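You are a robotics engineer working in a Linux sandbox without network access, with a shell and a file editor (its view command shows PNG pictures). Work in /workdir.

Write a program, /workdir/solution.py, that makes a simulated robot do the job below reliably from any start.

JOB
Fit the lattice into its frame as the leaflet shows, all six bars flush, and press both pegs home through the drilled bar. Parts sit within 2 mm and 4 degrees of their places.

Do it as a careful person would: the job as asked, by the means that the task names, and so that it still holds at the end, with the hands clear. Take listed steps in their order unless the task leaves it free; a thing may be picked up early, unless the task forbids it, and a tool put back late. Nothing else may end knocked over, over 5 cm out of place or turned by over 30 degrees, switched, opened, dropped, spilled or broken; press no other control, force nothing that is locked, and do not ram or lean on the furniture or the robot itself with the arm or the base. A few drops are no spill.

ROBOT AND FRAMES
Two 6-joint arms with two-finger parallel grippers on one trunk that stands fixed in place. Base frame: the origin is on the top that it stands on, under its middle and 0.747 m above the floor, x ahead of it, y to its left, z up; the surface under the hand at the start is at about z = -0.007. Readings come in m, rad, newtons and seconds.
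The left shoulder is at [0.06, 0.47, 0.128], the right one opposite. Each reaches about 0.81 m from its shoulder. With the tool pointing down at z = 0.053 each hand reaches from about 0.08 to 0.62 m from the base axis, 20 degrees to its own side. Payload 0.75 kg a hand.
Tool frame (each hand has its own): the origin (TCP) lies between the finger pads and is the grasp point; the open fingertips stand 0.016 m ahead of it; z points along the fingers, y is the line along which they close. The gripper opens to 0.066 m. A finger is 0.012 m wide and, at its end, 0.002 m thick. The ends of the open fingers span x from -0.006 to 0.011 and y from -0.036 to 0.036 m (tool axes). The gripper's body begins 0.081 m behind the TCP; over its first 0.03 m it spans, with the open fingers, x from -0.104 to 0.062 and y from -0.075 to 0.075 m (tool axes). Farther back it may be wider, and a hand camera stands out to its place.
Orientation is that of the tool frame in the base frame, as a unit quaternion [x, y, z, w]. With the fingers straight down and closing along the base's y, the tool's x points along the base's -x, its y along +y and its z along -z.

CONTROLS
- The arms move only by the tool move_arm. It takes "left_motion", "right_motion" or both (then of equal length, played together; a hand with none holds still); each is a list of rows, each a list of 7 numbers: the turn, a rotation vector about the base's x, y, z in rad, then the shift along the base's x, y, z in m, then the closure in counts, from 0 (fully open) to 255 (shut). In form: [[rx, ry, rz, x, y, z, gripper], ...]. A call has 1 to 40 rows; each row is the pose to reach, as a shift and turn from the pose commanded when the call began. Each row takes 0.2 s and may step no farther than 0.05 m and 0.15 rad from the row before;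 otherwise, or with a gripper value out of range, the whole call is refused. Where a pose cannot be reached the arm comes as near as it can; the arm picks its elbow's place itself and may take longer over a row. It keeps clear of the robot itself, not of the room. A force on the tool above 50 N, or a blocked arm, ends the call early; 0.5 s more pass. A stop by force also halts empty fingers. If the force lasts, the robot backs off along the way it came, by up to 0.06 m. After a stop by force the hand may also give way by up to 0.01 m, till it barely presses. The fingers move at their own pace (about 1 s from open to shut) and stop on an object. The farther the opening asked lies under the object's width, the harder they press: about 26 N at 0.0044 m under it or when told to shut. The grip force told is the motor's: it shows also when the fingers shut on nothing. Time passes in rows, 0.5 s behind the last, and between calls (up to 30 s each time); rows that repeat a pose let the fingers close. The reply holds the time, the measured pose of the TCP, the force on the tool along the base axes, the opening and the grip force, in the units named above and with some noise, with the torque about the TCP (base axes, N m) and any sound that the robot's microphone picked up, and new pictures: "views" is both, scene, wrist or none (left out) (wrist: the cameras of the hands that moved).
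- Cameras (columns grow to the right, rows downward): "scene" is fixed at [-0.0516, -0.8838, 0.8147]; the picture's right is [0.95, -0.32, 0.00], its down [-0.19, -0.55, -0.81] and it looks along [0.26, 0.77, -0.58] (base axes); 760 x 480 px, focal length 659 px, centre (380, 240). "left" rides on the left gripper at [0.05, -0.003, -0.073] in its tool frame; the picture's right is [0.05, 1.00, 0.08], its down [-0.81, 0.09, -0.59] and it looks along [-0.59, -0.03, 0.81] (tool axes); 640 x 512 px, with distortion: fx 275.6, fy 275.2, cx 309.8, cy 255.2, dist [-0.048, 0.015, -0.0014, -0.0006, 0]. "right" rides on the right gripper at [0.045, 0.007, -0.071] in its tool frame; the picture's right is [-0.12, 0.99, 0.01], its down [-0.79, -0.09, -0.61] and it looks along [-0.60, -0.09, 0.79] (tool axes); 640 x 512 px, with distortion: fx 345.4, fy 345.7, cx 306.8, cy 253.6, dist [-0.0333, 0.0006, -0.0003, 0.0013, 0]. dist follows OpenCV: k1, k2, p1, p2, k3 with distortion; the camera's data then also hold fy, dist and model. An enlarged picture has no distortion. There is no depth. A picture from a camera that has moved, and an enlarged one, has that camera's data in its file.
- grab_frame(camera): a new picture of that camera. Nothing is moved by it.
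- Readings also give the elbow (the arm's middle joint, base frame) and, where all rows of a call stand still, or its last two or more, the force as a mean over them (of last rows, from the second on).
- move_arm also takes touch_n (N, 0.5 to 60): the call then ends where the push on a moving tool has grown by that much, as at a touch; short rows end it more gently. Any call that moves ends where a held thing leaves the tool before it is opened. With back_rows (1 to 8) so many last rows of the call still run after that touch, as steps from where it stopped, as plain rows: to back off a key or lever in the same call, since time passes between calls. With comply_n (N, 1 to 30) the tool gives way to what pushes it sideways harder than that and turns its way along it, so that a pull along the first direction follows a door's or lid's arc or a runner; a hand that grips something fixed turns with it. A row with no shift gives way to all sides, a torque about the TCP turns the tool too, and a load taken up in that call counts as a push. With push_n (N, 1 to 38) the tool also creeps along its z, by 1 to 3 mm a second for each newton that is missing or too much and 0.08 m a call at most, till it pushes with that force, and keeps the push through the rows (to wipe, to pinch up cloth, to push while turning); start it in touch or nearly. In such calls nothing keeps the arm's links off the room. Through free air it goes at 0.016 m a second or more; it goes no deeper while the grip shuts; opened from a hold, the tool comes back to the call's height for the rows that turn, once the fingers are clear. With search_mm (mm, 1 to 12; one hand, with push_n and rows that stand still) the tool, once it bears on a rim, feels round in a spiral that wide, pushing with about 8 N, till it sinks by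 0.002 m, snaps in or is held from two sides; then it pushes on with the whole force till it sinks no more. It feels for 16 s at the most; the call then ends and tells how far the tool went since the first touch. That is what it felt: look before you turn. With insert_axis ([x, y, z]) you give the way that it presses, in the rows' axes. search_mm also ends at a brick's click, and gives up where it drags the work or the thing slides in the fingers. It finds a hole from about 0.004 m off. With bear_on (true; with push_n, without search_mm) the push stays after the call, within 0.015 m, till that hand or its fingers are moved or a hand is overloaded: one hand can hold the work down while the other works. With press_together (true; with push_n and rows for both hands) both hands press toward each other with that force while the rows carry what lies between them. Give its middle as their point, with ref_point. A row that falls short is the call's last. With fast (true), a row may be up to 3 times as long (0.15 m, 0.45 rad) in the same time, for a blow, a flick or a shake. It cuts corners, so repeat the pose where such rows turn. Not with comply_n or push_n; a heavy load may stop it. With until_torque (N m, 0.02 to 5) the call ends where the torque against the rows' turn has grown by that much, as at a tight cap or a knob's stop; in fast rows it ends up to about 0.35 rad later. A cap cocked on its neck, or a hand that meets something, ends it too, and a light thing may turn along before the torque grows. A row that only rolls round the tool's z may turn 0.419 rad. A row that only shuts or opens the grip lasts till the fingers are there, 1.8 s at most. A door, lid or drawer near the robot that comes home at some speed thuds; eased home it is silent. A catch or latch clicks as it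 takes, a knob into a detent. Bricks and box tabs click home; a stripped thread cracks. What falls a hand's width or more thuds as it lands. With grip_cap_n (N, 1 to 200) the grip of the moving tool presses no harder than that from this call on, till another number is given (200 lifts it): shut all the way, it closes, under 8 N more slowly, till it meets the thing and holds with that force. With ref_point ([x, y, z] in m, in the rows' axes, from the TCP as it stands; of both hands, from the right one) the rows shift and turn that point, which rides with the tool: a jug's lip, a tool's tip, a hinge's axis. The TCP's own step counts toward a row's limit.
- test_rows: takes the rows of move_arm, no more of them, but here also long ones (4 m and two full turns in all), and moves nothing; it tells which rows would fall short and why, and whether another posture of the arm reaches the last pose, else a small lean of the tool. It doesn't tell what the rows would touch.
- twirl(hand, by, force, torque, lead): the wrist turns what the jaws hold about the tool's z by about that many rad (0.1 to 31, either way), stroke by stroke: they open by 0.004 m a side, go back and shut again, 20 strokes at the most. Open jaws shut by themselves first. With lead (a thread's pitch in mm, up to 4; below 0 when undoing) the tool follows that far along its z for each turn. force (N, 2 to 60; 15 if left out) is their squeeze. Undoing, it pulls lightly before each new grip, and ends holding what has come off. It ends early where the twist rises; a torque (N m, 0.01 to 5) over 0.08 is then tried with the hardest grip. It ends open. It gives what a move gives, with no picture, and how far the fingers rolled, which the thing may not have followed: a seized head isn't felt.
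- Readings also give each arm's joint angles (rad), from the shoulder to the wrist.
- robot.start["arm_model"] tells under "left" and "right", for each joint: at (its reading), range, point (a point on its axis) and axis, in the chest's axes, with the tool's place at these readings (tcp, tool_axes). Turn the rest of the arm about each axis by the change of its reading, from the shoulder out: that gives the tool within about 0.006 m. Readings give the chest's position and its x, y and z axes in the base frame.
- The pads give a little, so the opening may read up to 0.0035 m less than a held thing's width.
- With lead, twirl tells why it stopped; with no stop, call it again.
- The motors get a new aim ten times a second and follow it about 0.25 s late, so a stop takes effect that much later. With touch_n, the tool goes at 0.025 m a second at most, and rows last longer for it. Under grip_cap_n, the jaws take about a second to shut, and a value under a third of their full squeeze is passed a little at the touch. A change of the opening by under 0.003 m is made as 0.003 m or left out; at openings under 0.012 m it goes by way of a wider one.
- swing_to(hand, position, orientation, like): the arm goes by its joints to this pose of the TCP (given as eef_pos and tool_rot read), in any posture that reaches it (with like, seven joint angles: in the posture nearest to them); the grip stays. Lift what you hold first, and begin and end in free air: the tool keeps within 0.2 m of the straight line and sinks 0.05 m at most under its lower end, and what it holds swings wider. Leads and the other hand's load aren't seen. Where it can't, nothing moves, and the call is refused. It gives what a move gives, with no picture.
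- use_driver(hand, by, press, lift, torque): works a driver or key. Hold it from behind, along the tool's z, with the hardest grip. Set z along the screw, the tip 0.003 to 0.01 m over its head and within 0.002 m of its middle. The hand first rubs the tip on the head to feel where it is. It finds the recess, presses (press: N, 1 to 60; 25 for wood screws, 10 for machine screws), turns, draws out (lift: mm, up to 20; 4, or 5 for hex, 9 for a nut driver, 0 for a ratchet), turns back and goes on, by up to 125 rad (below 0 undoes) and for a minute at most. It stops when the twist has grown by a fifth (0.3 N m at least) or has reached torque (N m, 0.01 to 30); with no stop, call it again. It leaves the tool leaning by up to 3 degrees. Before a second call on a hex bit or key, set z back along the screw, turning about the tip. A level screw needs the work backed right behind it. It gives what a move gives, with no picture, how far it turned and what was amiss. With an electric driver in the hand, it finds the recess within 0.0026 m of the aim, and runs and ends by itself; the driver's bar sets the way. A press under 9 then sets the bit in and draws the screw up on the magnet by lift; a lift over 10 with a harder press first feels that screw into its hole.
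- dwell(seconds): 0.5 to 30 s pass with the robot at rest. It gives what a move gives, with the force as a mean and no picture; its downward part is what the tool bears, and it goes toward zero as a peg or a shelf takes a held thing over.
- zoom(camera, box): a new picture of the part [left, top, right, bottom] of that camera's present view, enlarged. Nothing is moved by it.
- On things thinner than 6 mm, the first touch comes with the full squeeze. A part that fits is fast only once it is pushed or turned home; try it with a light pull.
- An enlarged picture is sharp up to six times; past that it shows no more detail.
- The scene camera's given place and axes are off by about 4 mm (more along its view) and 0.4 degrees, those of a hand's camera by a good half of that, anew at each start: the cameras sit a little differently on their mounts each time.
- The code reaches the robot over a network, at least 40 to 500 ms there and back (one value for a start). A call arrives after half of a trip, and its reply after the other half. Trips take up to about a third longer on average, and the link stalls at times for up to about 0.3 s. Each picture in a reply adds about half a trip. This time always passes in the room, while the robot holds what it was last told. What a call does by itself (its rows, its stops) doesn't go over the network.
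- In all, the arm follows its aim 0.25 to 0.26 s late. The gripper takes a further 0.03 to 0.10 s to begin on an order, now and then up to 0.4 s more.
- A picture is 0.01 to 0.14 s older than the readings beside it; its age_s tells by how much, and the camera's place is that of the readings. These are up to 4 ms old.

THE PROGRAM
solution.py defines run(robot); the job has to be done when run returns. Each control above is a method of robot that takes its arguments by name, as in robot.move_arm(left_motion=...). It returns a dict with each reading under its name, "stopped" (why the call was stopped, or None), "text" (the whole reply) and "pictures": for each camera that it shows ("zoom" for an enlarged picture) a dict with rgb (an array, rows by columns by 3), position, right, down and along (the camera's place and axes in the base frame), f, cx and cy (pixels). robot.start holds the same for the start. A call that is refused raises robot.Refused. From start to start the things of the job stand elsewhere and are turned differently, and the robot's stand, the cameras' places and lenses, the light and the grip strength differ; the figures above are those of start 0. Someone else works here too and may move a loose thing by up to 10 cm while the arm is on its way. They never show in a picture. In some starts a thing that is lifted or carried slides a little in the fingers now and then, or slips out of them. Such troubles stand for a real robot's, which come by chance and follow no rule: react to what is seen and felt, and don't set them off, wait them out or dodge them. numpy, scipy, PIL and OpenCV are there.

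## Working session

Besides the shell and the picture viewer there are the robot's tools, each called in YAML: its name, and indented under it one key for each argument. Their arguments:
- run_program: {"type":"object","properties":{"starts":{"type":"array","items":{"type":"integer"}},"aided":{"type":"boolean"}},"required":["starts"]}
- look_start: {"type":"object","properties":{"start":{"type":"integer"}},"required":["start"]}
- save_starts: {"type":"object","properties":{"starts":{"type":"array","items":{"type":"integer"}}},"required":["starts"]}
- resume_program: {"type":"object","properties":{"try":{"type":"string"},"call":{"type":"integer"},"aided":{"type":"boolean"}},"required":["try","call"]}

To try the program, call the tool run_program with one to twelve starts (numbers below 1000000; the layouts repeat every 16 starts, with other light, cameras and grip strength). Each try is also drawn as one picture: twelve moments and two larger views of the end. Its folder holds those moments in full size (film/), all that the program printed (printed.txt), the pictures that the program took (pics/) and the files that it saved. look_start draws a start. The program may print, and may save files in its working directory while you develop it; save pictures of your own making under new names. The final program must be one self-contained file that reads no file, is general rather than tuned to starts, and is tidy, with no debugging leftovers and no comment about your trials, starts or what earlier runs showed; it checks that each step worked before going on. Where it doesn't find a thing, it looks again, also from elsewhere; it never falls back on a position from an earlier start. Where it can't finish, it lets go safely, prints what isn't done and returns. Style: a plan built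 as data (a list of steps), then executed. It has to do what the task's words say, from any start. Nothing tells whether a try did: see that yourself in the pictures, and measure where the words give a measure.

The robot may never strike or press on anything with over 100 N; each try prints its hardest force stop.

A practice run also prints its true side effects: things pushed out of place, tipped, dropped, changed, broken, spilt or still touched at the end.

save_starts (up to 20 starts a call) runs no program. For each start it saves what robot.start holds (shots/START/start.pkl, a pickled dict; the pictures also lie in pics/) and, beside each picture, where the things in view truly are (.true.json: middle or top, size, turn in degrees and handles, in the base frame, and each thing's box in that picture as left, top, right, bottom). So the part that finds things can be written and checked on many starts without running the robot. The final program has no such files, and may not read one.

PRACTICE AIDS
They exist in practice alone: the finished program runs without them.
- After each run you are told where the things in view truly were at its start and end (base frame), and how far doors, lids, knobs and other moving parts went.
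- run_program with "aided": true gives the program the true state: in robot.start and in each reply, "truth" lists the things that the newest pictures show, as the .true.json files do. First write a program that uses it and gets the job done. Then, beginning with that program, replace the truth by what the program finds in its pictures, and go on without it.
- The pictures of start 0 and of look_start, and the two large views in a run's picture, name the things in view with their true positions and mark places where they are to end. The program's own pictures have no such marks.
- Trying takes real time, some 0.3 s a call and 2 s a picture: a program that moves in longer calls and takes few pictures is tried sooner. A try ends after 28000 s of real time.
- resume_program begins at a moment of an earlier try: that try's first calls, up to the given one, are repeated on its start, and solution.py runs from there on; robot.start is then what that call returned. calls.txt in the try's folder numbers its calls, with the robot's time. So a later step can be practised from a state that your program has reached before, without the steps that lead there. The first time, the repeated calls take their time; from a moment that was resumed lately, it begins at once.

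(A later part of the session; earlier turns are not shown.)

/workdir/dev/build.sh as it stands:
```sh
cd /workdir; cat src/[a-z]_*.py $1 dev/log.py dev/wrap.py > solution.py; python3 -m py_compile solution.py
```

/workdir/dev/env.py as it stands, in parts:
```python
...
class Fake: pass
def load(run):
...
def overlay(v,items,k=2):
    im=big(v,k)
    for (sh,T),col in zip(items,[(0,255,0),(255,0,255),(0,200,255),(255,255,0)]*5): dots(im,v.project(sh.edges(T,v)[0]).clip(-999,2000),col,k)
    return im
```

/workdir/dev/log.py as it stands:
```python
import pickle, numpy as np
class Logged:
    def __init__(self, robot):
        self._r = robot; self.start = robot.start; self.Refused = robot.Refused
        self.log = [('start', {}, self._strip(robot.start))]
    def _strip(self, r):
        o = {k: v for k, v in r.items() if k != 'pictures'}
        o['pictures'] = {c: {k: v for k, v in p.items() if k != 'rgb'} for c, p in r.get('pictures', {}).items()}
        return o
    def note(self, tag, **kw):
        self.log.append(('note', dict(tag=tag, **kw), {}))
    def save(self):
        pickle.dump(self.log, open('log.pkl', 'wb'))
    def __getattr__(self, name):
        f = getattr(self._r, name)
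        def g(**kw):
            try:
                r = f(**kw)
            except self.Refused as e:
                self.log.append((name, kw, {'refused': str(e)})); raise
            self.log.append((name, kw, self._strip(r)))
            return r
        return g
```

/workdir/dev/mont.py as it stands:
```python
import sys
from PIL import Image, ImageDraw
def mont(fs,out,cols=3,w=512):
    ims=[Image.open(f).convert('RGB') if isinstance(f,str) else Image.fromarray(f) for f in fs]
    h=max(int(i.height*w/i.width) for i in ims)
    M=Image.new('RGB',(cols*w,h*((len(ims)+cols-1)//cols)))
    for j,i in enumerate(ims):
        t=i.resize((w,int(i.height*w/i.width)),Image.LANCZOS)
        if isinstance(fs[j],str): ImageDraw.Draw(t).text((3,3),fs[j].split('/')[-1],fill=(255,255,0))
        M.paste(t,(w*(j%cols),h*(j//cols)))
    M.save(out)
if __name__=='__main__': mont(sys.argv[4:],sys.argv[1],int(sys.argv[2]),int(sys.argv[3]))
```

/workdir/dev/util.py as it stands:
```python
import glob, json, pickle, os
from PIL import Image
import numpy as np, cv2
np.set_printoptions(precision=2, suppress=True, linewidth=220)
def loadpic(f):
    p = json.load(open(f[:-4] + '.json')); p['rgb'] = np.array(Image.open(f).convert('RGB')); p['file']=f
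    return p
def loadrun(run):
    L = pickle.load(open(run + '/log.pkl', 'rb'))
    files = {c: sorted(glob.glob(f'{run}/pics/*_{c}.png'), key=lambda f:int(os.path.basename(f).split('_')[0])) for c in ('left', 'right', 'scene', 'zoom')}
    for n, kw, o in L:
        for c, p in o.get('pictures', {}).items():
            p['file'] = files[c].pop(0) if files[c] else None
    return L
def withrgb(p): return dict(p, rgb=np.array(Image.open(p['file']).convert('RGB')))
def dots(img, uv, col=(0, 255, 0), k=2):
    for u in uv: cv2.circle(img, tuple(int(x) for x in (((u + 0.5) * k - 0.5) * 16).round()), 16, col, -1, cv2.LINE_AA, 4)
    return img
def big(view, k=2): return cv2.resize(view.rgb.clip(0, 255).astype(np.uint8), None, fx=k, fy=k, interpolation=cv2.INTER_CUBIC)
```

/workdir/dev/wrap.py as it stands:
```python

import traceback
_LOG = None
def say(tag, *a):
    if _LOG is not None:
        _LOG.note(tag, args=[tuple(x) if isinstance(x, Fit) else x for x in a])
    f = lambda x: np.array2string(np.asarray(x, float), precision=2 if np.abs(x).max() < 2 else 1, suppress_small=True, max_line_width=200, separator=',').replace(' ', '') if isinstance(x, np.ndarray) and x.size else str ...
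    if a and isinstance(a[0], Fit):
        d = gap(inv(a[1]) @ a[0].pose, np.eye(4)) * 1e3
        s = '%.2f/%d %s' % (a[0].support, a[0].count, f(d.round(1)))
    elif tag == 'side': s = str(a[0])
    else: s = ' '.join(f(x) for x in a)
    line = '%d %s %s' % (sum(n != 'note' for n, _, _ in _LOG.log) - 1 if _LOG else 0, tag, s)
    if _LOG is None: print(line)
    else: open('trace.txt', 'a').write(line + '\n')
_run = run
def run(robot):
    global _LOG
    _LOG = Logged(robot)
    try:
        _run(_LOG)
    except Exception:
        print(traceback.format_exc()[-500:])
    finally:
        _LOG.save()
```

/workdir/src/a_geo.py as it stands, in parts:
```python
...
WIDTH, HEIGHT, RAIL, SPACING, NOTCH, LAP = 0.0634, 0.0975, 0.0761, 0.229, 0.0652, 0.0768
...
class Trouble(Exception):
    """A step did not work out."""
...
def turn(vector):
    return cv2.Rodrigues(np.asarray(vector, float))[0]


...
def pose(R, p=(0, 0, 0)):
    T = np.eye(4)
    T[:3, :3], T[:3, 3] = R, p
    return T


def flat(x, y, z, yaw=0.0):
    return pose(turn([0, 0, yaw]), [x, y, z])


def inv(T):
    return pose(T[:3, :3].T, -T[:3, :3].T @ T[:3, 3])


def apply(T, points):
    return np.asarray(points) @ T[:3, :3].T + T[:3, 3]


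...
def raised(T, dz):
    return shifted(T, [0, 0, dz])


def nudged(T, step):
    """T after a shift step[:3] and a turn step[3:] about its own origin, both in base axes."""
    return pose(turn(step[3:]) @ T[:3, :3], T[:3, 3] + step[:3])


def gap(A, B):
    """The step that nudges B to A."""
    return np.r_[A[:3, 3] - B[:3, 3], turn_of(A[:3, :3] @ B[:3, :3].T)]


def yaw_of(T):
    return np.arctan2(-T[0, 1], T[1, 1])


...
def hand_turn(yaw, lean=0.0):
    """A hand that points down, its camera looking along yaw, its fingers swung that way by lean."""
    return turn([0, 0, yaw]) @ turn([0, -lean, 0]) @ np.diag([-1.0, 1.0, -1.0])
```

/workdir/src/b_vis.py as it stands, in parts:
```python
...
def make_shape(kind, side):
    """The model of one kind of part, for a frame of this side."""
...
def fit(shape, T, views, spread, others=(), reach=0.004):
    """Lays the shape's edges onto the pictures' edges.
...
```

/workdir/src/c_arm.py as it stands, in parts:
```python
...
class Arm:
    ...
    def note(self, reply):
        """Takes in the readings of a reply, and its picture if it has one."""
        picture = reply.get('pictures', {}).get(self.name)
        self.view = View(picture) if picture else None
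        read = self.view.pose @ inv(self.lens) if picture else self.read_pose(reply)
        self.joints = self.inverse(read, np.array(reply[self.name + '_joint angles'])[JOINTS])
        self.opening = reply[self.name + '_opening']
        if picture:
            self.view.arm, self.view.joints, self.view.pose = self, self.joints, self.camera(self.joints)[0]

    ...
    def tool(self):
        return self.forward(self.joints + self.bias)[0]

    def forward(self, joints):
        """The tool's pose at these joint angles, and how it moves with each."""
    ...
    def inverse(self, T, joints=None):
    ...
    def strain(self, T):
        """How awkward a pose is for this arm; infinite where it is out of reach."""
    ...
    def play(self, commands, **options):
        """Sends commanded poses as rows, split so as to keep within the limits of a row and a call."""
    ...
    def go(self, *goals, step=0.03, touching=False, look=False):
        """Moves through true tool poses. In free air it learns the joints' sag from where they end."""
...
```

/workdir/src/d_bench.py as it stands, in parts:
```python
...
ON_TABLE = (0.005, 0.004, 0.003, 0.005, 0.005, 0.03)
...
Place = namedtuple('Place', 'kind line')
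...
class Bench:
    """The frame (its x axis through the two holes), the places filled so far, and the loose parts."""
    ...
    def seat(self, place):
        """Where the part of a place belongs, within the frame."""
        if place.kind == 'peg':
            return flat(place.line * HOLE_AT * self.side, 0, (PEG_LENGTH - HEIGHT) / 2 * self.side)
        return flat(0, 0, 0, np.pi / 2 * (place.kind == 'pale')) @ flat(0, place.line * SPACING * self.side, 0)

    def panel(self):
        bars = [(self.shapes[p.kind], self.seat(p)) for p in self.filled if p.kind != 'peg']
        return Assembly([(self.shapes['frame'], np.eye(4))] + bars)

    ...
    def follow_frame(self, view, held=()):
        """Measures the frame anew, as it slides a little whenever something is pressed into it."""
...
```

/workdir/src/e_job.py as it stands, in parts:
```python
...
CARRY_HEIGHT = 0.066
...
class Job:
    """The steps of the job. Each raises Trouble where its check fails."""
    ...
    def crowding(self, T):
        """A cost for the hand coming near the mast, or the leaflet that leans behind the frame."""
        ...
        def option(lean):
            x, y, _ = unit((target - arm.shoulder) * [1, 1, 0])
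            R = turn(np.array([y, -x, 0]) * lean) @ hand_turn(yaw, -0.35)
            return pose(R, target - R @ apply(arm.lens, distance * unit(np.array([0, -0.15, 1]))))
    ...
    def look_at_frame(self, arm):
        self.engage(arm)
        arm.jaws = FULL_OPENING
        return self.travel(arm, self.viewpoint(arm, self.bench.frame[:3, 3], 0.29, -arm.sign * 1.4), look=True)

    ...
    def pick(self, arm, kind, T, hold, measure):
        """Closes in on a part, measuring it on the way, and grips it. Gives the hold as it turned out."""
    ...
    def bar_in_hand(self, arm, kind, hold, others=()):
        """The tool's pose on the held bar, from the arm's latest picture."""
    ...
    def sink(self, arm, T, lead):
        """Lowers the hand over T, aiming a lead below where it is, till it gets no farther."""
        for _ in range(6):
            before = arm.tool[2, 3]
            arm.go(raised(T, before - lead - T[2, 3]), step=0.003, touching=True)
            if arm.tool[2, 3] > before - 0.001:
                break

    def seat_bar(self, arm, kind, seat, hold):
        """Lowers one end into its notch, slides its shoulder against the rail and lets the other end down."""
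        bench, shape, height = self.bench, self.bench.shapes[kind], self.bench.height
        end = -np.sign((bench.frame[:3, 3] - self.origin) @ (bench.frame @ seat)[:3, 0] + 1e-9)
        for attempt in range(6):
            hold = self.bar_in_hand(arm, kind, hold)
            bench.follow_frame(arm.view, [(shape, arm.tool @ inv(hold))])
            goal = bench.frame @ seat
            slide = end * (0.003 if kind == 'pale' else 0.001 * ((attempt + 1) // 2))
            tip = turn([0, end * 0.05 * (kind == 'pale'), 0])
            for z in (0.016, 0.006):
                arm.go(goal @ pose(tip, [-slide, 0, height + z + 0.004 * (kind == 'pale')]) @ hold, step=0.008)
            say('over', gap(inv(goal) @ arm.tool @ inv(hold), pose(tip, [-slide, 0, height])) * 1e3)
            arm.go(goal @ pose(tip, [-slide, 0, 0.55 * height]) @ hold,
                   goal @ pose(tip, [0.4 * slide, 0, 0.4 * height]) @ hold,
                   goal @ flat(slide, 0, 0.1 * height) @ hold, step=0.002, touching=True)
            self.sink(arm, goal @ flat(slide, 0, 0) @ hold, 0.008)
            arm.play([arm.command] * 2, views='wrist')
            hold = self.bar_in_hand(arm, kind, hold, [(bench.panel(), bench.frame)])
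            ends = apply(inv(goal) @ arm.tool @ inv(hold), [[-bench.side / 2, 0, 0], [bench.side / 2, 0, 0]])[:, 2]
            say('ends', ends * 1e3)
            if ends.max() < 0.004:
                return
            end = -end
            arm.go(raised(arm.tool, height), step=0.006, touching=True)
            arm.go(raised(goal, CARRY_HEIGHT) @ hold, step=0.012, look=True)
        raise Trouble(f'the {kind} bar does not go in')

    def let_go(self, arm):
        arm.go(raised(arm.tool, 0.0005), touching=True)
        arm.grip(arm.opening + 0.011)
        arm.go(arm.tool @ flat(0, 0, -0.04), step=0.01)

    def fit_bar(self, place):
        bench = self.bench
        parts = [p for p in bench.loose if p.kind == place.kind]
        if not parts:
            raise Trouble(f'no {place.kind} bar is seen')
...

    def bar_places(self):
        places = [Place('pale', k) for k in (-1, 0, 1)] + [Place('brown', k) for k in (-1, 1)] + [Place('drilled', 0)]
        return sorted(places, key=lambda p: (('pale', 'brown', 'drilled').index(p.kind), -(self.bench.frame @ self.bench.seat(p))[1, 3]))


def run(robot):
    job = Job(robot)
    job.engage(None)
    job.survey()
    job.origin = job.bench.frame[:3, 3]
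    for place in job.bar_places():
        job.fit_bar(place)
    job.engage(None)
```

```bash
cd /workdir && cat runs/010_start7/trace.txt
```

```text
11 sightings [0.95,0.95,0.97,0.97,0.97,0.96,0.96]
21 sightings [0.94,0.93,0.94,0.91,0.92,0.96,0.97]
21 side 0.2489
21 holes [0.05,1.21]
21 pale [1.23,1.23,1.17,0.89,0.79]
21 brown [1.32,1.27,1.22,0.93,0.82]
21 holes 0.01
21 holes 0.01
21 holes 1.33
21 block [1.67,0.91,0.71,0.77,0.81,0.77]
21 pegs [0.85,0.78]
21 plan left 0.22 0.0 [22.4,8.7]
23 bar 1.00/189 [-1.4,-0.9,0.4,0.9,1.7,0.4]
24 bar 1.00/186 [0.1,0.2,0.6,1.,2.5,-0.6]
26 grasp [0.9,-0.9,0.1,-2.5,-4.5,5.9]
29 held 0.84/128 [0.6,-0.4,-0.5,0.1,-3.5,0.7]
29 frame 0.94/134 [-0.4,-0.,0.6,-1.4,-0.1,0.7]
31 over [-0.5,-0.5,10.2,2.,1.1,0.]
35 held 0.95/142 [-0.1,0.1,0.,0.1,5.5,1.8]
35 ends [0.39,0.69]
39 frame 0.95/460 [-2.3,3.2,-0.5,1.,-0.2,-0.5]
39 CHECK 0.95/198 [0.,0.1,0.,-0.1,2.6,0.3]
39 plan left 0.18 0.0 [6.4,8.7]
40 bar 0.99/194 [-0.8,-0.7,0.5,1.1,0.4,0.4]
41 bar 0.95/178 [-0.3,0.9,-0.4,1.1,2.2,-0.1]
43 grasp [1.6,0.8,0.2,0.7,-6.,-1.6]
46 held 0.79/119 [0.9,-0.4,0.5,0.1,0.5,-1.3]
46 frame 0.92/294 [-0.9,0.3,0.4,-0.3,-2.5,1.8]
48 over [-0.9,0.3,10.4,0.8,1.1,-1.6]
52 held 0.93/134 [-0.1,0.1,0.2,0.1,-2.4,1.5]
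52 ends [-0.15,0.34]
56 frame 0.95/640 [0.2,-3.1,-0.7,-0.4,1.6,0.2]
56 CHECK 0.98/216 [-0.2,-0.1,-0.1,0.1,0.5,0.1]
56 plan right 0.16 0.0 [3.9,8.8]
58 bar 0.97/171 [-1.7,1.6,-0.,-0.2,0.7,4.]
59 bar 0.93/171 [-0.3,1.,-0.2,0.1,2.5,1.4]
61 grasp [0.4,0.7,0.1,4.8,1.9,6.3]
64 held 0.83/140 [0.1,-0.4,0.1,0.1,4.9,-1.1]
64 frame 0.95/265 [0.5,1.7,0.2,4.1,3.,1.8]
66 over [0.5,-0.2,10.,0.,0.4,2.]
70 held 0.89/144 [-0.1,0.1,0.1,-0.,6.3,3.9]
70 ends [0.28,-0.08]
74 frame 0.93/842 [1.4,-4.2,0.2,-1.4,-2.7,3.]
74 CHECK 0.81/184 [-0.1,0.,0.,-0.2,-5.7,-0.4]
74 plan left 0.54 0.0 [3.4,-80.9]
76 bar 1.00/143 [2.7,0.6,-1.1,-0.,0.3,0.1]
77 bar 1.00/139 [-0.5,0.3,1.7,-0.,-0.4,0.4]
79 grasp [-0.8,-0.5,0.4,-2.2,2.8,0.4]
82 held 0.93/108 [-0.,-0.3,0.9,0.,-6.5,2.9]
82 frame 0.93/395 [0.1,-0.4,0.8,-3.2,-0.9,-0.8]
84 over [-0.,0.6,6.4,0.6,-2.3,-2.3]
87 held 0.98/116 [0.,0.,0.,-0.,10.3,-0.8]
87 ends [11.7,11.9]
89 held 0.92/108 [-0.,0.,-0.2,-0.,0.4,-0.1]
89 frame 0.92/181 [-1.3,-1.1,-0.2,-0.4,1.6,-0.3]
91 over [1.,0.2,5.3,-3.3,1.8,-3.1]
94 held 0.97/116 [-0.,0.,-0.,-0.,9.9,-0.4]
94 ends [12.1,11.9]
96 held 0.94/113 [0.,-0.,-0.2,-0.,-0.2,-0.1]
96 frame 0.92/197 [-1.1,-1.1,-0.1,0.7,0.4,-1.3]
98 over [-0.7,0.8,5.8,1.1,4.5,-0.8]
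102 held 0.99/107 [-0.,0.1,-0.6,0.,15.3,2.9]
102 ends [-0.27,-0.83]
106 frame 0.99/633 [-0.8,-0.8,-0.6,-0.3,0.4,-2.9]
106 CHECK 1.00/132 [-0.4,-0.1,-0.,0.2,-3.3,-0.1]
106 plan right 0.66 0.0 [5.7,98.7]
108 bar 1.00/139 [2.1,1.3,-3.3,0.,0.2,2.2]
109 bar 1.00/134 [-0.2,0.8,1.6,0.,0.8,0.7]
111 grasp [0.9,-0.8,-0.2,5.2,-0.7,-2.3]
114 held 0.60/80 [-0.4,-0.2,1.,0.,-3.5,11.]
114 frame 0.81/332 [0.4,0.8,0.,2.4,-2.,2.1]
116 over [-0.3,-1.7,5.8,-2.8,-3.7,-8.]
119 held 0.92/119 [-2.4,0.1,1.2,-0.,6.,-1.9]
119 ends [10.9,11.9]
121 held 0.58/75 [0.1,-0.1,-0.5,0.,-3.2,-1.1]
121 frame 0.84/309 [0.1,-0.,-0.1,0.,-1.3,-2.3]
123 over [0.1,-0.,5.9,-2.7,0.4,1.6]
126 held 0.95/122 [-1.2,0.,0.8,0.,5.9,-1.1]
126 ends [11.2,12.1]
128 held 0.61/77 [-0.2,-0.1,-0.5,0.,-4.5,-0.2]
128 frame 0.85/305 [0.2,0.5,0.,-0.2,0.5,-2.7]
130 over [0.7,0.9,6.1,1.2,-3.3,-1.6]
135 held 0.92/97 [0.8,-0.1,-0.9,0.,-12.,-3.1]
135 ends [-4.,-0.2]
139 frame 0.95/733 [1.1,-0.,0.,-0.7,0.3,-5.4]
139 CHECK 0.98/119 [-0.,-0.,-1.6,0.1,-5.3,-0.1]
139 plan right 1.07 8.0 [-2.5,98.3]
140 bar 1.00/140 [3.4,1.,-2.6,0.,-0.1,3.2]
141 bar 0.99/133 [-1.6,0.8,1.7,-0.,1.3,1.3]
143 grasp [0.6,0.5,0.3,1.8,-0.4,-2.6]
146 held 0.73/95 [0.,-0.2,1.4,0.,4.5,3.5]
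146 frame 0.92/232 [-1.2,0.5,-0.6,-0.6,1.8,1.2]
148 over [0.1,1.7,3.5,2.4,4.7,2.5]
151 held 0.87/113 [-1.1,-0.1,0.,0.,16.3,-0.1]
151 ends [11.9,11.5]
153 held 0.65/85 [0.8,0.1,-0.2,-0.,1.4,-0.]
153 frame 0.95/214 [1.9,-1.,-0.2,-2.,-3.5,-3.1]
155 over [1.4,1.2,6.6,3.7,-2.7,6.3]
158 held 0.88/114 [-1.,-0.,-1.7,0.,21.9,1.6]
158 ends [12.9,11.3]
160 held 0.67/87 [1.,0.1,-0.3,0.,0.7,-0.2]
160 frame 0.96/301 [0.6,-0.1,0.,0.7,0.4,-4.]
162 over [-1.2,-2.1,5.8,-1.2,0.1,-4.2]
165 held 0.93/121 [-0.8,-0.1,-0.1,0.,14.,-2.4]
165 ends [12.7,11.2]
167 held 0.71/92 [1.2,0.,-0.2,0.,1.8,-1.4]
167 frame 0.85/523 [1.5,-1.2,0.6,0.6,-1.4,-1.6]
169 over [0.6,0.9,5.4,3.4,-6.1,-0.8]
172 held 0.90/114 [-0.6,0.,-0.3,-0.,19.3,0.9]
172 ends [12.3,10.3]
174 held 0.71/93 [1.3,0.,-0.1,-0.,2.4,-1.]
174 frame 0.98/239 [0.3,-0.4,-0.7,-1.1,2.2,-3.7]
176 over [-0.3,-1.7,5.4,-4.5,-4.2,-5.7]
179 held 0.91/117 [-0.9,-0.1,-0.4,0.,20.7,0.6]
179 ends [12.7,11.1]
181 held 0.73/95 [0.9,0.,-0.2,0.,1.2,-0.7]
181 frame 0.96/227 [1.5,-1.3,-0.1,-0.8,-1.5,-2.6]
183 over [-0.1,1.2,7.1,-1.5,-1.4,7.]
186 held 0.90/117 [-0.8,-0.,-0.4,0.,26.2,0.2]
186 ends [12.7,10.8]
```

View /workdir/runs/010_start7/film.png

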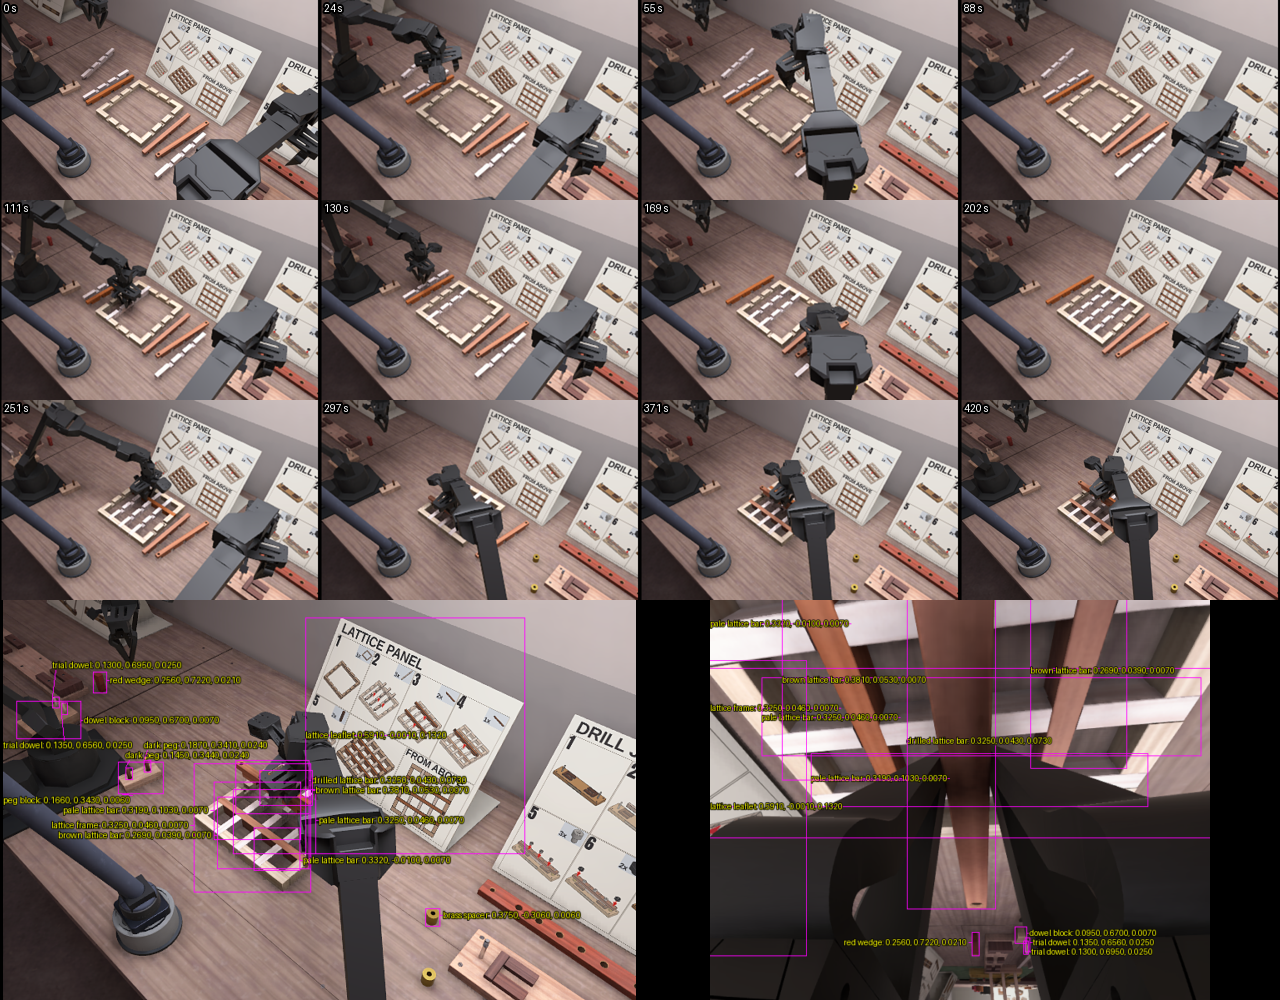

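```bash
cd /workdir && cat > dev/t6.py <<'E'
from env import *
job,V=load('runs/010_start7'); L=job.L
b=job.bench=Bench(job.FT,L,V[2:9]+V[11:18])
places=job.bar_places()
done={35:0,52:1,70:2,87:3,94:3,102:3,119:4,126:4,135:4,151:5,158:5,165:5,172:5,179:5,186:5}
ims=[]
for v in V:
    for n in v.notes:
        if n['tag']=='frame': FT=n['args'][0][0]
    if v.call in done:
        k=done[v.call]; b.filled=places[:k]; sh=b.shapes[places[k].kind]
        B=[n for n in v.notes if n['tag']=='held'][0]['args'][0][0]
        f=fit(b.panel(),FT,[v],(0.004,0.004,0.003,0.01,0.01,0.02),[(b.panel(),FT),(sh,B)],reach=0.006)
        S=f.pose@b.seat(places[k])
        if S[:3,0]@B[:3,0]<0: S=S@flat(0,0,0,np.pi)
        out=[]
        for w in (0.0634,0.0625,0.0615):
            WIDTH=w; s2=make_shape(places[k].kind,L); g=fit(s2,B,[v],(0.01,0.002,0.01,0.002,0.06,0.01),[(b.panel(),f.pose)],reach=0.004)
            out.append((gap(inv(S)@g.pose,np.eye(4))*1e3)[[0,1,2,4]].round(1))
        WIDTH=0.0634
        print(v.call,places[k].kind,'%.2f'%f.support,(gap(f.pose,FT)*1e3).round(1),*out)
        if v.call in (102,135,151,70):
            Image.fromarray(overlay(v,[(sh,B)],2)).save(f'v/a{v.call}.png'); ims.append(f'v/a{v.call}.png')
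os.system('python3 dev/mont.py v/m.png 2 900 '+' '.join(ims))
E
python3 dev/t6.py
```

```text
0 holes [0.05,1.21]
35 pale 0.61 [-2.9 -2.6 -0.3  1.1  0.9  2.6] [-0.2 -0.5  0.8 -1.8] [-0.2 -0.5  0.8 -1.8] [-0.2 -0.5  0.8 -1.8]
52 pale 0.80 [ 2.7 -0.1 -0.6  2.4 -1.8 -1.7] [ 0.8 -0.4  0.7  0.3] [ 0.8 -0.4  0.7  0.3] [ 0.8 -0.4  0.7  0.3]
70 pale 0.75 [ 1.9  2.3 -0.4 -1.9 -2.9  8.6] [0.4 0.1 0.3 4.2] [0.4 0.1 0.3 4.2] [0.4 0.1 0.3 4.2]
87 brown 0.92 [ 1.2 -1.1 -0.  -3.  -0.2  0.6] [ 0.4  0.5 11.8  2.5] [ 0.4  0.5 11.8  2.5] [ 0.4  0.5 11.8  2.5]
94 brown 0.86 [ 1.7 -0.6  0.1 -0.2  0.8 -0.7] [-0.2  0.6 12.   1.2] [-0.2  0.6 12.   1.2] [-0.2  0.6 12.   1.2]
102 brown 0.80 [ 1.2  0.5 -0.   0.1  1.8 -2. ] [ 2.1  0.3 -0.5  2.1] [ 2.1  0.3 -0.5  2.1] [ 2.1  0.3 -0.5  2.1]
119 brown 0.67 [-0.7  0.3  0.1  1.3  0.8  0.6] [-3.9 -0.2 11.6 -5.8] [-3.9 -0.2 11.6 -5.8] [-3.9 -0.2 11.6 -5.8]
126 brown 0.66 [-0.8  0.5  0.   0.6  2.6  0.2] [-2.   0.  11.6 -4. ] [-2.   0.  11.6 -4. ] [-2.   0.  11.6 -4. ]
135 brown 0.73 [-1.1  1.2  0.3  1.5 -1.  -2.9] [ 2.4  0.1 -2.3 -9.9] [ 2.4  0.1 -2.3 -9.9] [ 2.4  0.1 -2.3 -9.9]
151 drilled 0.56 [ 0.1  2.2 -0.   4.4  0.3 -1.7] [-2.4 -0.6 11.8  4.4] [-2.4 -0.6 11.8  4.4] [-2.4 -0.6 11.8  4.4]
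158 drilled 0.63 [-0.   0.9  0.  -0.9  0.4 -0.6] [-2.  -0.6 11.9  2.5] [-2.  -0.6 11.9  2.5] [-2.  -0.6 11.9  2.5]
165 drilled 0.63 [ 0.3  1.4  0.1  2.7  2.  -0.2] [-0.4 -0.6 11.9  7.5] [-0.4 -0.6 11.9  7.5] [-0.4 -0.6 11.9  7.5]
172 drilled 0.71 [-0.2  0.7 -0.5 -0.9 -1.6 -1.5] [-1.7 -0.6 11.8  5.6] [-1.7 -0.6 11.8  5.6] [-1.7 -0.6 11.8  5.6]
179 drilled 0.61 [ 0.3  2.2  0.   3.3  0.8 -1.5] [ 0.5 -0.6 11.8  8. ] [ 0.5 -0.6 11.8  8. ] [ 0.5 -0.6 11.8  8. ]
186 drilled 0.76 [-0.5  0.4 -0.2 -0.3 -0.   0.5] [ 1.3 -0.5 11.9  6.3] [ 1.3 -0.5 11.9  6.3] [ 1.3 -0.5 11.9  6.3]
```

View /workdir/v/m.png

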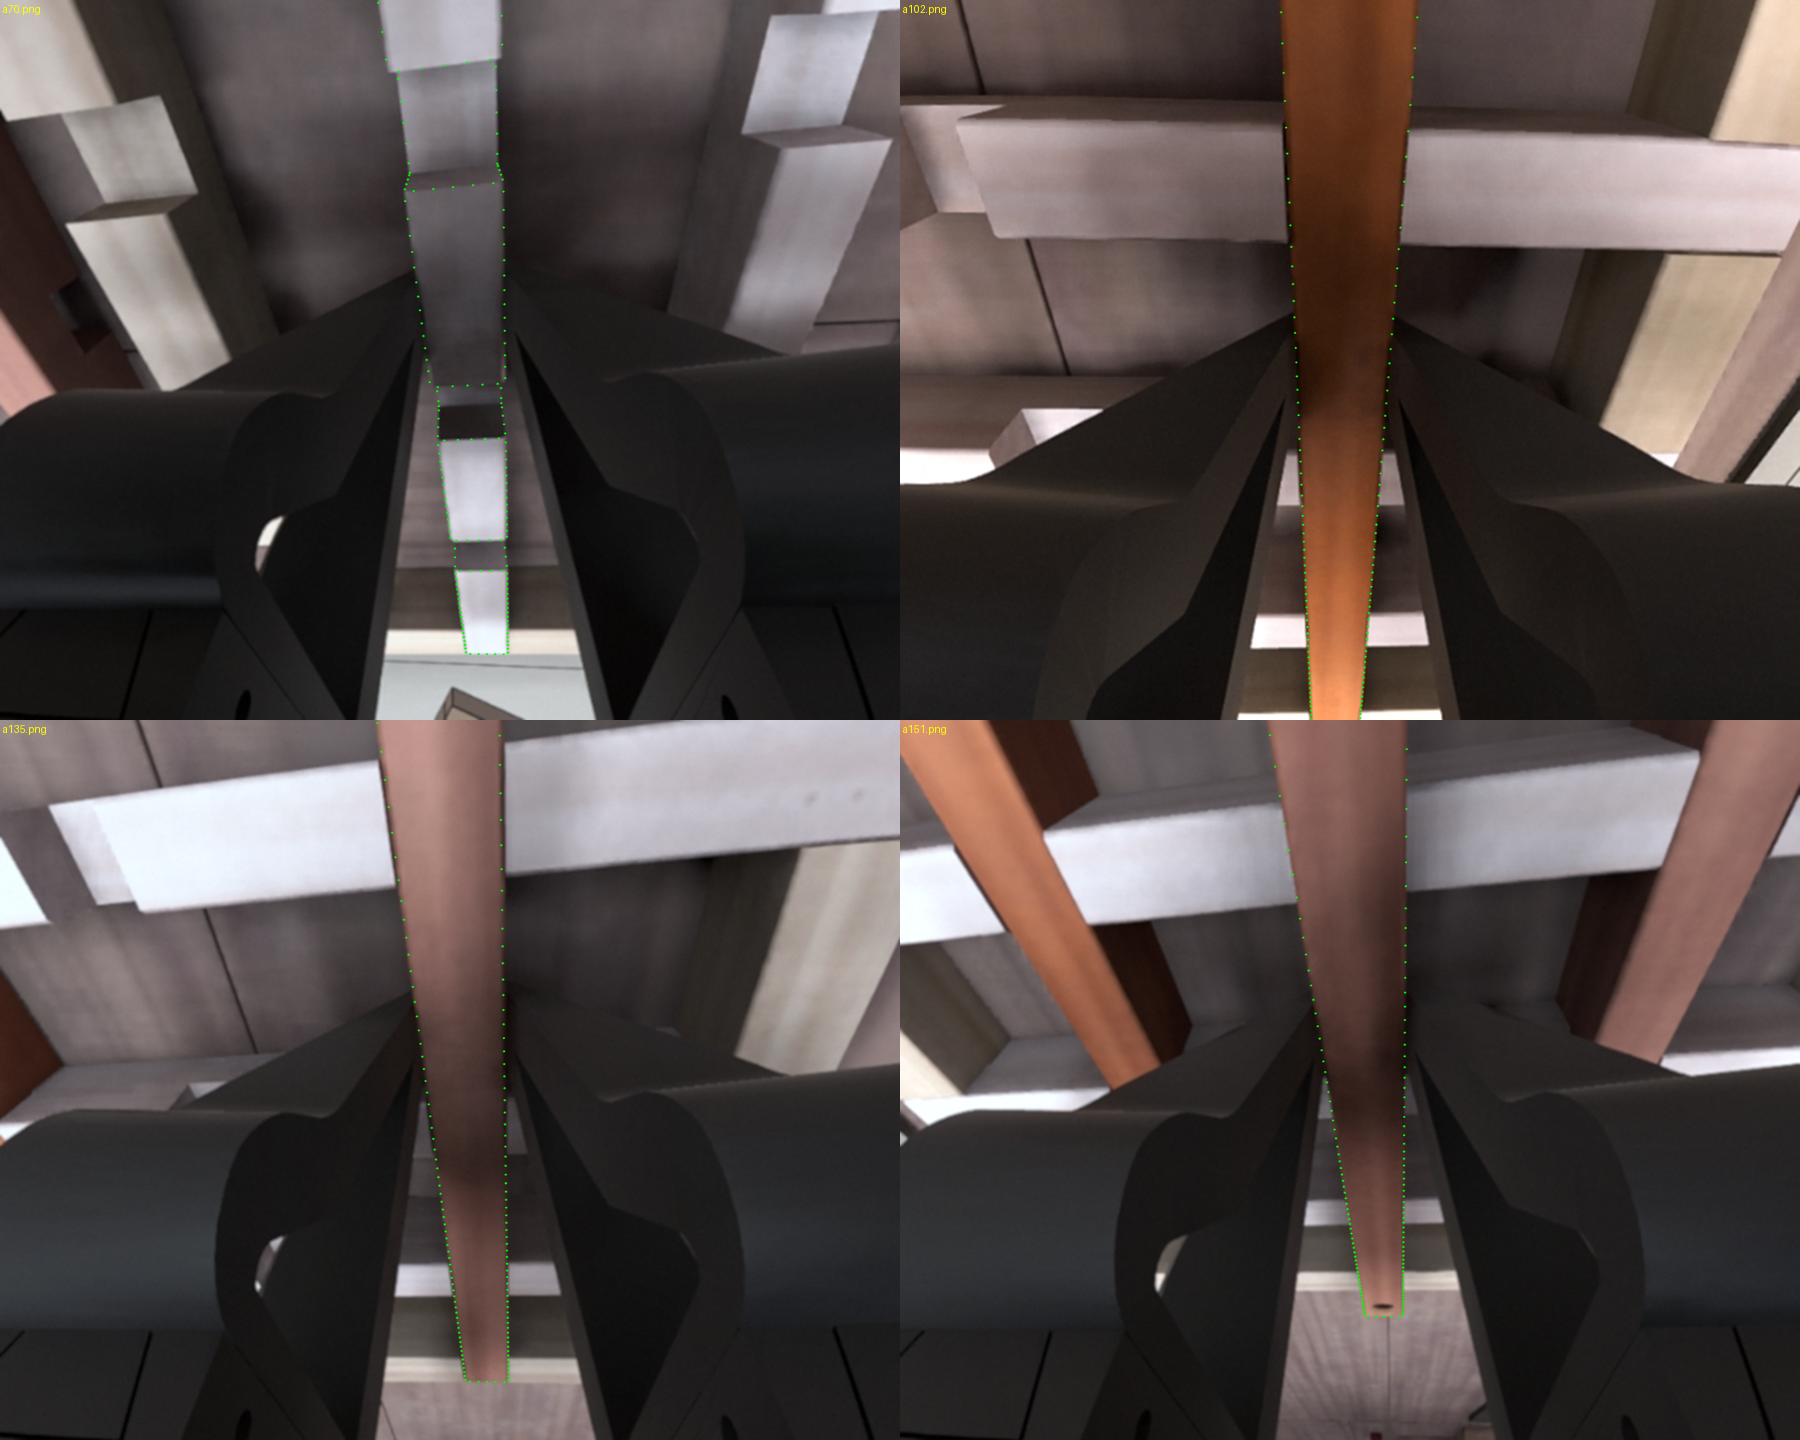

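```bash
cd /workdir && cat > dev/t7.py <<'E'
from env import *
Lg=loadrun(sys.argv[1]); r=Fake(); r.start=dict(Lg[0][2]); r.start['pictures']={c:withrgb(p) for c,p in r.start['pictures'].items()}
job=Job(r)
for a in job.arms:
    D=[];Tq=[];Z=[]
    for n,kw,o in Lg[1:]:
        if n=='move_arm' and a.name+'_motion' in kw:
            a.command=nudged(a.command,np.roll(kw[a.name+'_motion'][-1][:6],3))
            a.note(dict(o,pictures={}))
            J=a.forward(a.joints)[1]; w=np.r_[o[a.name+'_ft_force'],o[a.name+'_torque']]
            D.append(a.inverse(a.command,a.joints)-a.joints); Tq.append(J.T@w); Z.append(np.r_[w[:3],gap(a.command,a.forward(a.joints)[0])[:3]*1e3])
    D=np.array(D);Tq=np.array(Tq);Z=np.array(Z)
    for j in range(6):
        p=np.polyfit(D[:,j],Tq[:,j],1); print(a.name,j,p,'r',np.corrcoef(D[:,j],Tq[:,j])[0,1].round(2),D[:,j].min().round(3),D[:,j].max().round(3))
    print(Z[np.argsort(-Z[:,2])[:8]])
E
python3 dev/t7.py runs/010_start7
```

```text
left 0 [-13.16  -0.02] r -0.32 -0.021 0.011
left 1 [-127.79   -3.78] r -0.59 -0.048 0.008
left 2 [-127.49   -1.41] r -0.77 -0.043 0.014
left 3 [-2.61  0.01] r -0.14 -0.015 0.018
left 4 [1.95 0.11] r 0.02 -0.02 0.025
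left 5 [-5.48 -0.01] r -0.55 -0.021 0.014
[[ 0.4  -0.7  16.8   1.48  1.04 -0.19]
 [-0.8  -1.   16.8   1.58  1.04 -0.19]
 [ 2.4  -2.7  14.8  -0.95 -0.74  1.65]
 [ 1.9  -3.   14.6  -0.95 -0.64  1.65]
 [ 1.7  -1.3  14.4  -0.32 -0.63  0.92]
 [ 2.3  -2.2  14.   -0.24 -1.23  3.37]
 [ 0.9  -1.5  13.7  -0.52 -0.76  1.78]
 [ 1.5  -2.9  13.5  -0.42 -0.86  1.78]]
right 0 [-34.39  -0.03] r -0.49 -0.025 0.008
right 1 [-132.54   -4.18] r -0.68 -0.054 0.008
right 2 [-106.86   -1.28] r -0.66 -0.046 0.016
right 3 [-1.45  0.02] r -0.07 -0.02 0.018
right 4 [-6.73  0.  ] r -0.06 -0.023 0.022
right 5 [-4.23 -0.01] r -0.38 -0.026 0.015
[[ 0.8   1.7  15.4   3.61 -1.47 -1.39]
 [ 0.1   2.6  15.    3.98 -0.31  1.1 ]
 [ 0.9   2.2  14.7   3.9  -2.13 -0.77]
 [ 0.4   2.3  14.4   3.02  0.21  0.79]
 [ 0.    2.5  14.4   3.05  0.33  2.25]
 [ 1.1   2.9  14.3   3.05  0.33  2.25]
 [ 1.2   3.6  14.    3.98 -0.41  1.1 ]
 [ 1.    3.   13.2   3.2   0.34  3.27]]
```

```bash
cd /workdir && cat > dev/t7.py <<'E'
from env import *
Lg=loadrun(sys.argv[1]); r=Fake(); r.start=dict(Lg[0][2]); r.start['pictures']={c:withrgb(p) for c,p in r.start['pictures'].items()}
job=Job(r)
for a in job.arms:
    D=[];Tq=[];Q=[];Z=[]
    for n,kw,o in Lg[1:]:
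        if n=='move_arm' and a.name+'_motion' in kw:
            a.command=nudged(a.command,np.roll(kw[a.name+'_motion'][-1][:6],3))
            a.note(dict(o,pictures={}))
            J=a.forward(a.joints)[1]; w=np.r_[o[a.name+'_ft_force'],o[a.name+'_torque']]
            D.append(a.inverse(a.command,a.joints)-a.joints); Tq.append(J.T@w); Q.append(a.joints); Z.append(np.r_[a.tool[:3,3]*1e3,w[:3],gap(a.command,a.tool)[:3]*1e3])
    m=np.abs(np.diff(Q,axis=0)).max(1)<0.12
    D=np.diff(D,axis=0)[m];Tq=np.diff(Tq,axis=0)[m]
    print(a.name,[(round(np.polyfit(D[:,j],Tq[:,j],1)[0]),float(np.corrcoef(D[:,j],Tq[:,j])[0,1].round(2))) for j in range(6)])
print(np.array(Z)[-16:].round(1))
E
python3 dev/t7.py runs/010_start7
```

```text
left [(-34, -0.38), (-192, -0.85), (-178, -0.88), (-13, -0.23), (8, 0.07), (-13, -0.57)]
right [(-52, -0.45), (-172, -0.85), (-146, -0.72), (-17, -0.41), (-2, -0.02), (-9, -0.51)]
[[326.3  19.3  54.    1.    1.6  -5.    3.    5.8  31.3]
 [325.6  19.9  84.8   2.6   3.1  -3.6   1.3   4.9  30.8]
 [326.3  17.2  60.9   0.1   1.3   2.9   4.1   1.4  10.6]
 [327.8  18.1  49.7   0.7   0.6   2.7   0.1   3.1  11.2]
 [326.9  24.7  32.2  -2.   -4.6  10.6  -1.8   1.8   1.7]
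 [326.8  24.7  32.1   0.3  -0.3  10.5  -0.8   1.2   3.4]
 [326.8  24.7  32.1  -2.9  -6.1   8.   -0.8   1.2   3.4]
 [326.8  24.7  54.4   0.9   0.7  -4.8   2.1   6.8  33.2]
 [325.7  21.3  86.3   1.5   4.2  -4.3   5.    3.4  30.8]
 [327.   24.5  58.8  -0.8  -0.7   2.4  -0.2   3.1  12.3]
 [325.4  24.3  51.2   0.2   1.1   2.7   1.7   3.1  11.3]
 [326.   24.9  31.8  -0.8   1.2   9.    5.   -3.6   1.7]
 [326.1  25.   31.7   0.5   4.3  11.6   5.8  -4.3   3.2]
 [326.1  25.   31.7   0.8   3.6  10.7   5.8  -4.3   3.2]
 [327.3  25.2  54.6   0.5   0.9  -4.6   6.    4.7  32.3]
 [326.9  23.6  84.7   2.    3.   -4.8   5.3   2.8  32. ]]
```

```bash
cd /workdir && python3 - <<'E'
import re
s=open('src/e_job.py').read()
a=s.index('    def seat_bar'); b=s.index('    def let_go')
s=s[:a]+'''    def seat_bar(self, arm, kind, seat, hold):
        """Lowers one end into its notch, slides its shoulder against the rail and lets the other end down."""
        bench, shape, height = self.bench, self.bench.shapes[kind], self.bench.height

        def tipped(end, pitch, slide, z):
            corner = np.array([end * (0.5 - LAP) * bench.side, 0, -height / 2])
            about = pose(turn([0, end * pitch, 0]), corner + [end * slide, 0, z]) @ flat(*-corner)
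            return bench.frame @ seat @ about @ hold

        def cost(end):
            drift = end * (bench.frame[:3, 3] - self.origin) @ (bench.frame @ seat)[:3, 0]
            return min(arm.strain(tipped(end, pitch, 0, height)), 9) + 60 * drift + 2 * tried.count(end)

        pitch, tried = 0.06 if kind == 'pale' else 0.14, []
        for _ in range(5):
            hold = self.bar_in_hand(arm, kind, hold)
            bench.follow_frame(arm.view, [(shape, arm.tool @ inv(hold))])
            end, slide = min((-1, 1), key=cost), 0.003 + 0.001 * (kind != 'pale') + 0.0005 * len(tried)
            tried.append(end)
            for z in (0.012, 0.002):
                arm.go(tipped(end, pitch, -slide, height + z), step=0.008)
            say('over', end, gap(arm.tool, tipped(end, pitch, -slide, height + z)) * 1e3)
            ledge = height / 2 - 0.003
            arm.go(tipped(end, pitch, -slide, ledge), tipped(end, pitch, 0.7 * slide, ledge),
                   tipped(end, 0, slide, ledge - 0.003), step=0.002, touching=True)
            self.sink(arm, tipped(end, 0, slide, 0), 0.012)
            arm.play([arm.command] * 2, views='wrist')
            hold = self.bar_in_hand(arm, kind, hold, [(bench.panel(), bench.frame)])
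            ends = apply(inv(bench.frame) @ arm.tool @ inv(hold), np.outer((-0.5, 0.5), [bench.side, 0, 0]))[:, 2]
            say('ends', ends * 1e3)
            if ends.max() < 0.004:
                return
            arm.go(raised(arm.tool, height), step=0.006, touching=True)
            arm.go(tipped(end, 0, 0, CARRY_HEIGHT), step=0.012, look=True)
        raise Trouble(f'the {kind} bar does not go in')

'''+s[b:]
a=s.index('    def bar_places')
s=s[:a]+'''    # ---- pegs

    def peg_hold(self, lean):
        """The tool's pose on a peg: the fingertips a little below its top."""
        return pose(hand_turn(0, lean), [0, 0, self.bench.shapes['peg'].half[2] - 0.005]) @ flat(-0.002, 0, -0.01)

    def turn_round(self, arm, T, hold):
        """A peg can be held from any side: (cost, T turned to the easiest side)."""
        bearing = np.arctan2(*(T[:3, 3] - arm.shoulder)[1::-1])
        ways = [(flat(*T[:3, 3], bearing + a), a) for a in np.radians(np.arange(-135, 136, 15))]
        return min(((arm.strain(raised(S, 0.03) @ hold) + self.crowding(S @ hold) + 0.1 * a * a, S) for S, a in ways),
                   key=lambda option: option[0])

    def plan_peg(self, T, goal):
        options = []
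        for arm, lean in itertools.product(self.arms, np.radians([10, 18, 26, 33, 40])):
            hold = self.peg_hold(lean)
            (one, first), (two, last) = self.turn_round(arm, T, hold), self.turn_round(arm, goal, hold)
            options.append((one + two + 3 * lean ** 2, arm, hold, first, last))
        return min(options, key=lambda option: option[0])

    def pick_peg(self, arm, T, hold):
        def measure(guess, view):
            (block, at), = self.bench.block
            found = fit(block, at, [view], ON_TABLE, reach=0.006)
            say('block', found, at)
            guess = found.pose @ inv(at) @ guess
            self.bench.block = [(block, found.pose)]
            peg = fit(self.bench.shapes['peg'], guess, [view], [0.0005] * 3 + [0.01] * 3, self.bench.block, reach=0.002)
            say('peg', peg, guess)
            if min(found.support, peg.support) < 0.4:
                raise Trouble('the peg is not where it was')
            return flat(*peg.pose[:3, 3], yaw_of(T))
        return self.pick(arm, 'peg', T, hold, measure)

    def peg_in_hand(self, arm, hold, others=()):
        found = fit(self.bench.shapes['peg'], arm.tool @ inv(hold), [arm.view],
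                    (0.0015, 0.001, 0.001, 0.01, 0.03, 0.001), others, reach=0.003)
        say('held', found, arm.tool @ inv(hold))
        if found.support < 0.4:
            raise Trouble('the peg is not seen in the hand')
        return inv(found.pose) @ arm.tool

    def fit_peg(self, place):
        bench = self.bench
        part = max((p for p in bench.loose if p.kind == 'peg'), key=lambda p: p.pose[0, 3])
        cost, arm, hold, T, goal = self.plan_peg(part.pose, bench.frame @ bench.seat(place))
        say('plan', arm.name, round(cost, 2), np.degrees(np.arccos(-hold[2, 2])).round(), np.degrees([yaw_of(T), yaw_of(goal)]))
        seat = inv(bench.frame) @ goal
        T, hold = self.pick_peg(arm, T, hold)
        arm.go(raised(T, 0.03) @ hold, step=0.005)
        arm.go(raised(T, 0.06) @ hold, raised(goal, 0.065) @ hold, step=0.02)
        for z in (0.025, 0.008):
            arm.go(raised(bench.frame @ seat, bench.height + z) @ hold, step=0.008, look=True)
            hold = self.peg_in_hand(arm, hold)
            bench.follow_frame(arm.view)
        goal = bench.frame @ seat
        for z in (0.004, 0.002):
            arm.go(raised(goal, bench.height + z) @ hold, step=0.002)
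            say('over', gap(arm.tool @ inv(hold), goal) * 1e3)
        for lead in (0.004, 0.004, 0.006, 0.008, 0.012, 0.016, 0.02, 0.025, 0.03, 0.035):
            arm.go(raised(goal @ hold, arm.tool[2, 3] - lead - (goal @ hold)[2, 3]), step=0.003, touching=True)
            say('sunk', lead, gap(arm.tool @ inv(hold), goal) * 1e3, arm.force)
            if arm.force[2] > 33: break
        arm.play([arm.command] * 2, views='wrist')
        self.let_go(arm)
        bench.filled.append(place)
        bench.follow_frame(self.look_at_frame(arm))

'''+s[a:]
s=s.replace('''        job.fit_bar(place)
''','''        job.fit_bar(place)
    for line in (-1, 1):
        job.fit_peg(Place('peg', line))
''')
open('src/e_job.py','w').write(s)
s=open('src/c_arm.py').read()
s=s.replace("        self.opening = reply[self.name + '_opening']\n","        self.opening, self.force = reply[self.name + '_opening'], np.array(reply[self.name + '_ft_force'])\n")
open('src/c_arm.py','w').write(s)
E
sh dev/build.sh
```

```text
(no output)
```

run_program:
  starts: [7]

```text
start 7: the program ran to its end; ended at 258 s after 100 calls; force stops 0; side effects: none; picture: runs/011_start7/film.png
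truly, at the start (base frame, m): lattice frame middle [0.317, 0.042, 0.007], turned -82.0 degrees; pale lattice bar middle [0.356, 0.414, 0.007], turned 22.0 degrees; pale lattice bar middle [0.301, 0.257, 0.007], turned 6.0 degrees; pale lattice bar middle [0.295, -0.219, 0.007], turned -176.0 degrees; brown lattice bar middle [0.32, -0.118, 0.007], turned 5.0 degrees; drilled lattice bar middle [0.346, -0.176, 0.007], turned -3.0 degrees; brown lattice bar middle [0.297, 0.219, 0.007], turned -177.0 degrees; dark peg middle [0.145, 0.344, 0.024], turned -48.0 degrees; dark peg middle [0.187, 0.341, 0.024], turned 171.0 degrees; guide bar middle [0.507, -0.47, 0.003], turned -86.0 degrees; brass spacer middle [0.375, -0.306, 0.006], turned -113.0 degrees; short rail blank middle [0.262, -0.575, 0.006], turned -51.0 degrees; drill jig leaflet middle [0.668, -0.511, 0.132], turned -83.0 degrees; peg block middle [0.166, 0.343, 0.006], turned -4.0 degrees; bush block middle [0.412, -0.768, 0.005], turned 7.0 degrees
truly, at the end (base frame, m): lattice frame middle [0.321, 0.043, 0.007], turned -81.0 degrees; pale lattice bar middle [0.312, 0.099, 0.007], turned 9.0 degrees; pale lattice bar middle [0.321, 0.043, 0.007], turned 9.0 degrees; pale lattice bar middle [0.329, -0.013, 0.007], turned -171.0 degrees; brown lattice bar middle [0.317, -0.12, 0.007], turned 6.0 degrees; drilled lattice bar middle [0.346, -0.176, 0.007], turned -3.0 degrees; brown lattice bar middle [0.377, 0.052, 0.007], turned 99.0 degrees; dark peg middle [0.145, 0.344, 0.024], turned -48.0 degrees; dark peg middle [0.187, 0.341, 0.024], turned 171.0 degrees; brass spacer middle [0.375, -0.306, 0.006], turned -113.0 degrees; brass spacer middle [0.285, -0.376, 0.006], turned -67.0 degrees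; peg block middle [0.166, 0.343, 0.006], turned -4.0 degrees; lattice leaflet middle [0.591, -0.001, 0.132], turned -86.0 degrees; trial dowel middle [0.135, 0.656, 0.025], turned -82.0 degrees; trial dowel middle [0.13, 0.695, 0.025], turned -82.0 degrees; red wedge middle [0.256, 0.722, 0.021], turned -78.0 degrees
^^^^^^^^^^^^^^^^^^
  File "solution.py", line 498, in go
    self.play(commands + commands[-1:] * (2 * look), **({'views': 'wrist'} if look else {}))
    ~~~~~~~~~^^^^^^^^^^^^^^^^^^^^^^^^^^^^^^^^^^^^^^^^^^^^^^^^^^^^^^^^^^^^^^^^^^^^^^^^^^^^^^^
  File "solution.py", line 484, in play
    raise Trouble(f"the {self.name} arm stopped: {reply['stopped']}")
<run_path>.Trouble: the right arm stopped: stopped in row 1 (right hand): the held thing left the tool; the commanded pose is now the measured one
```

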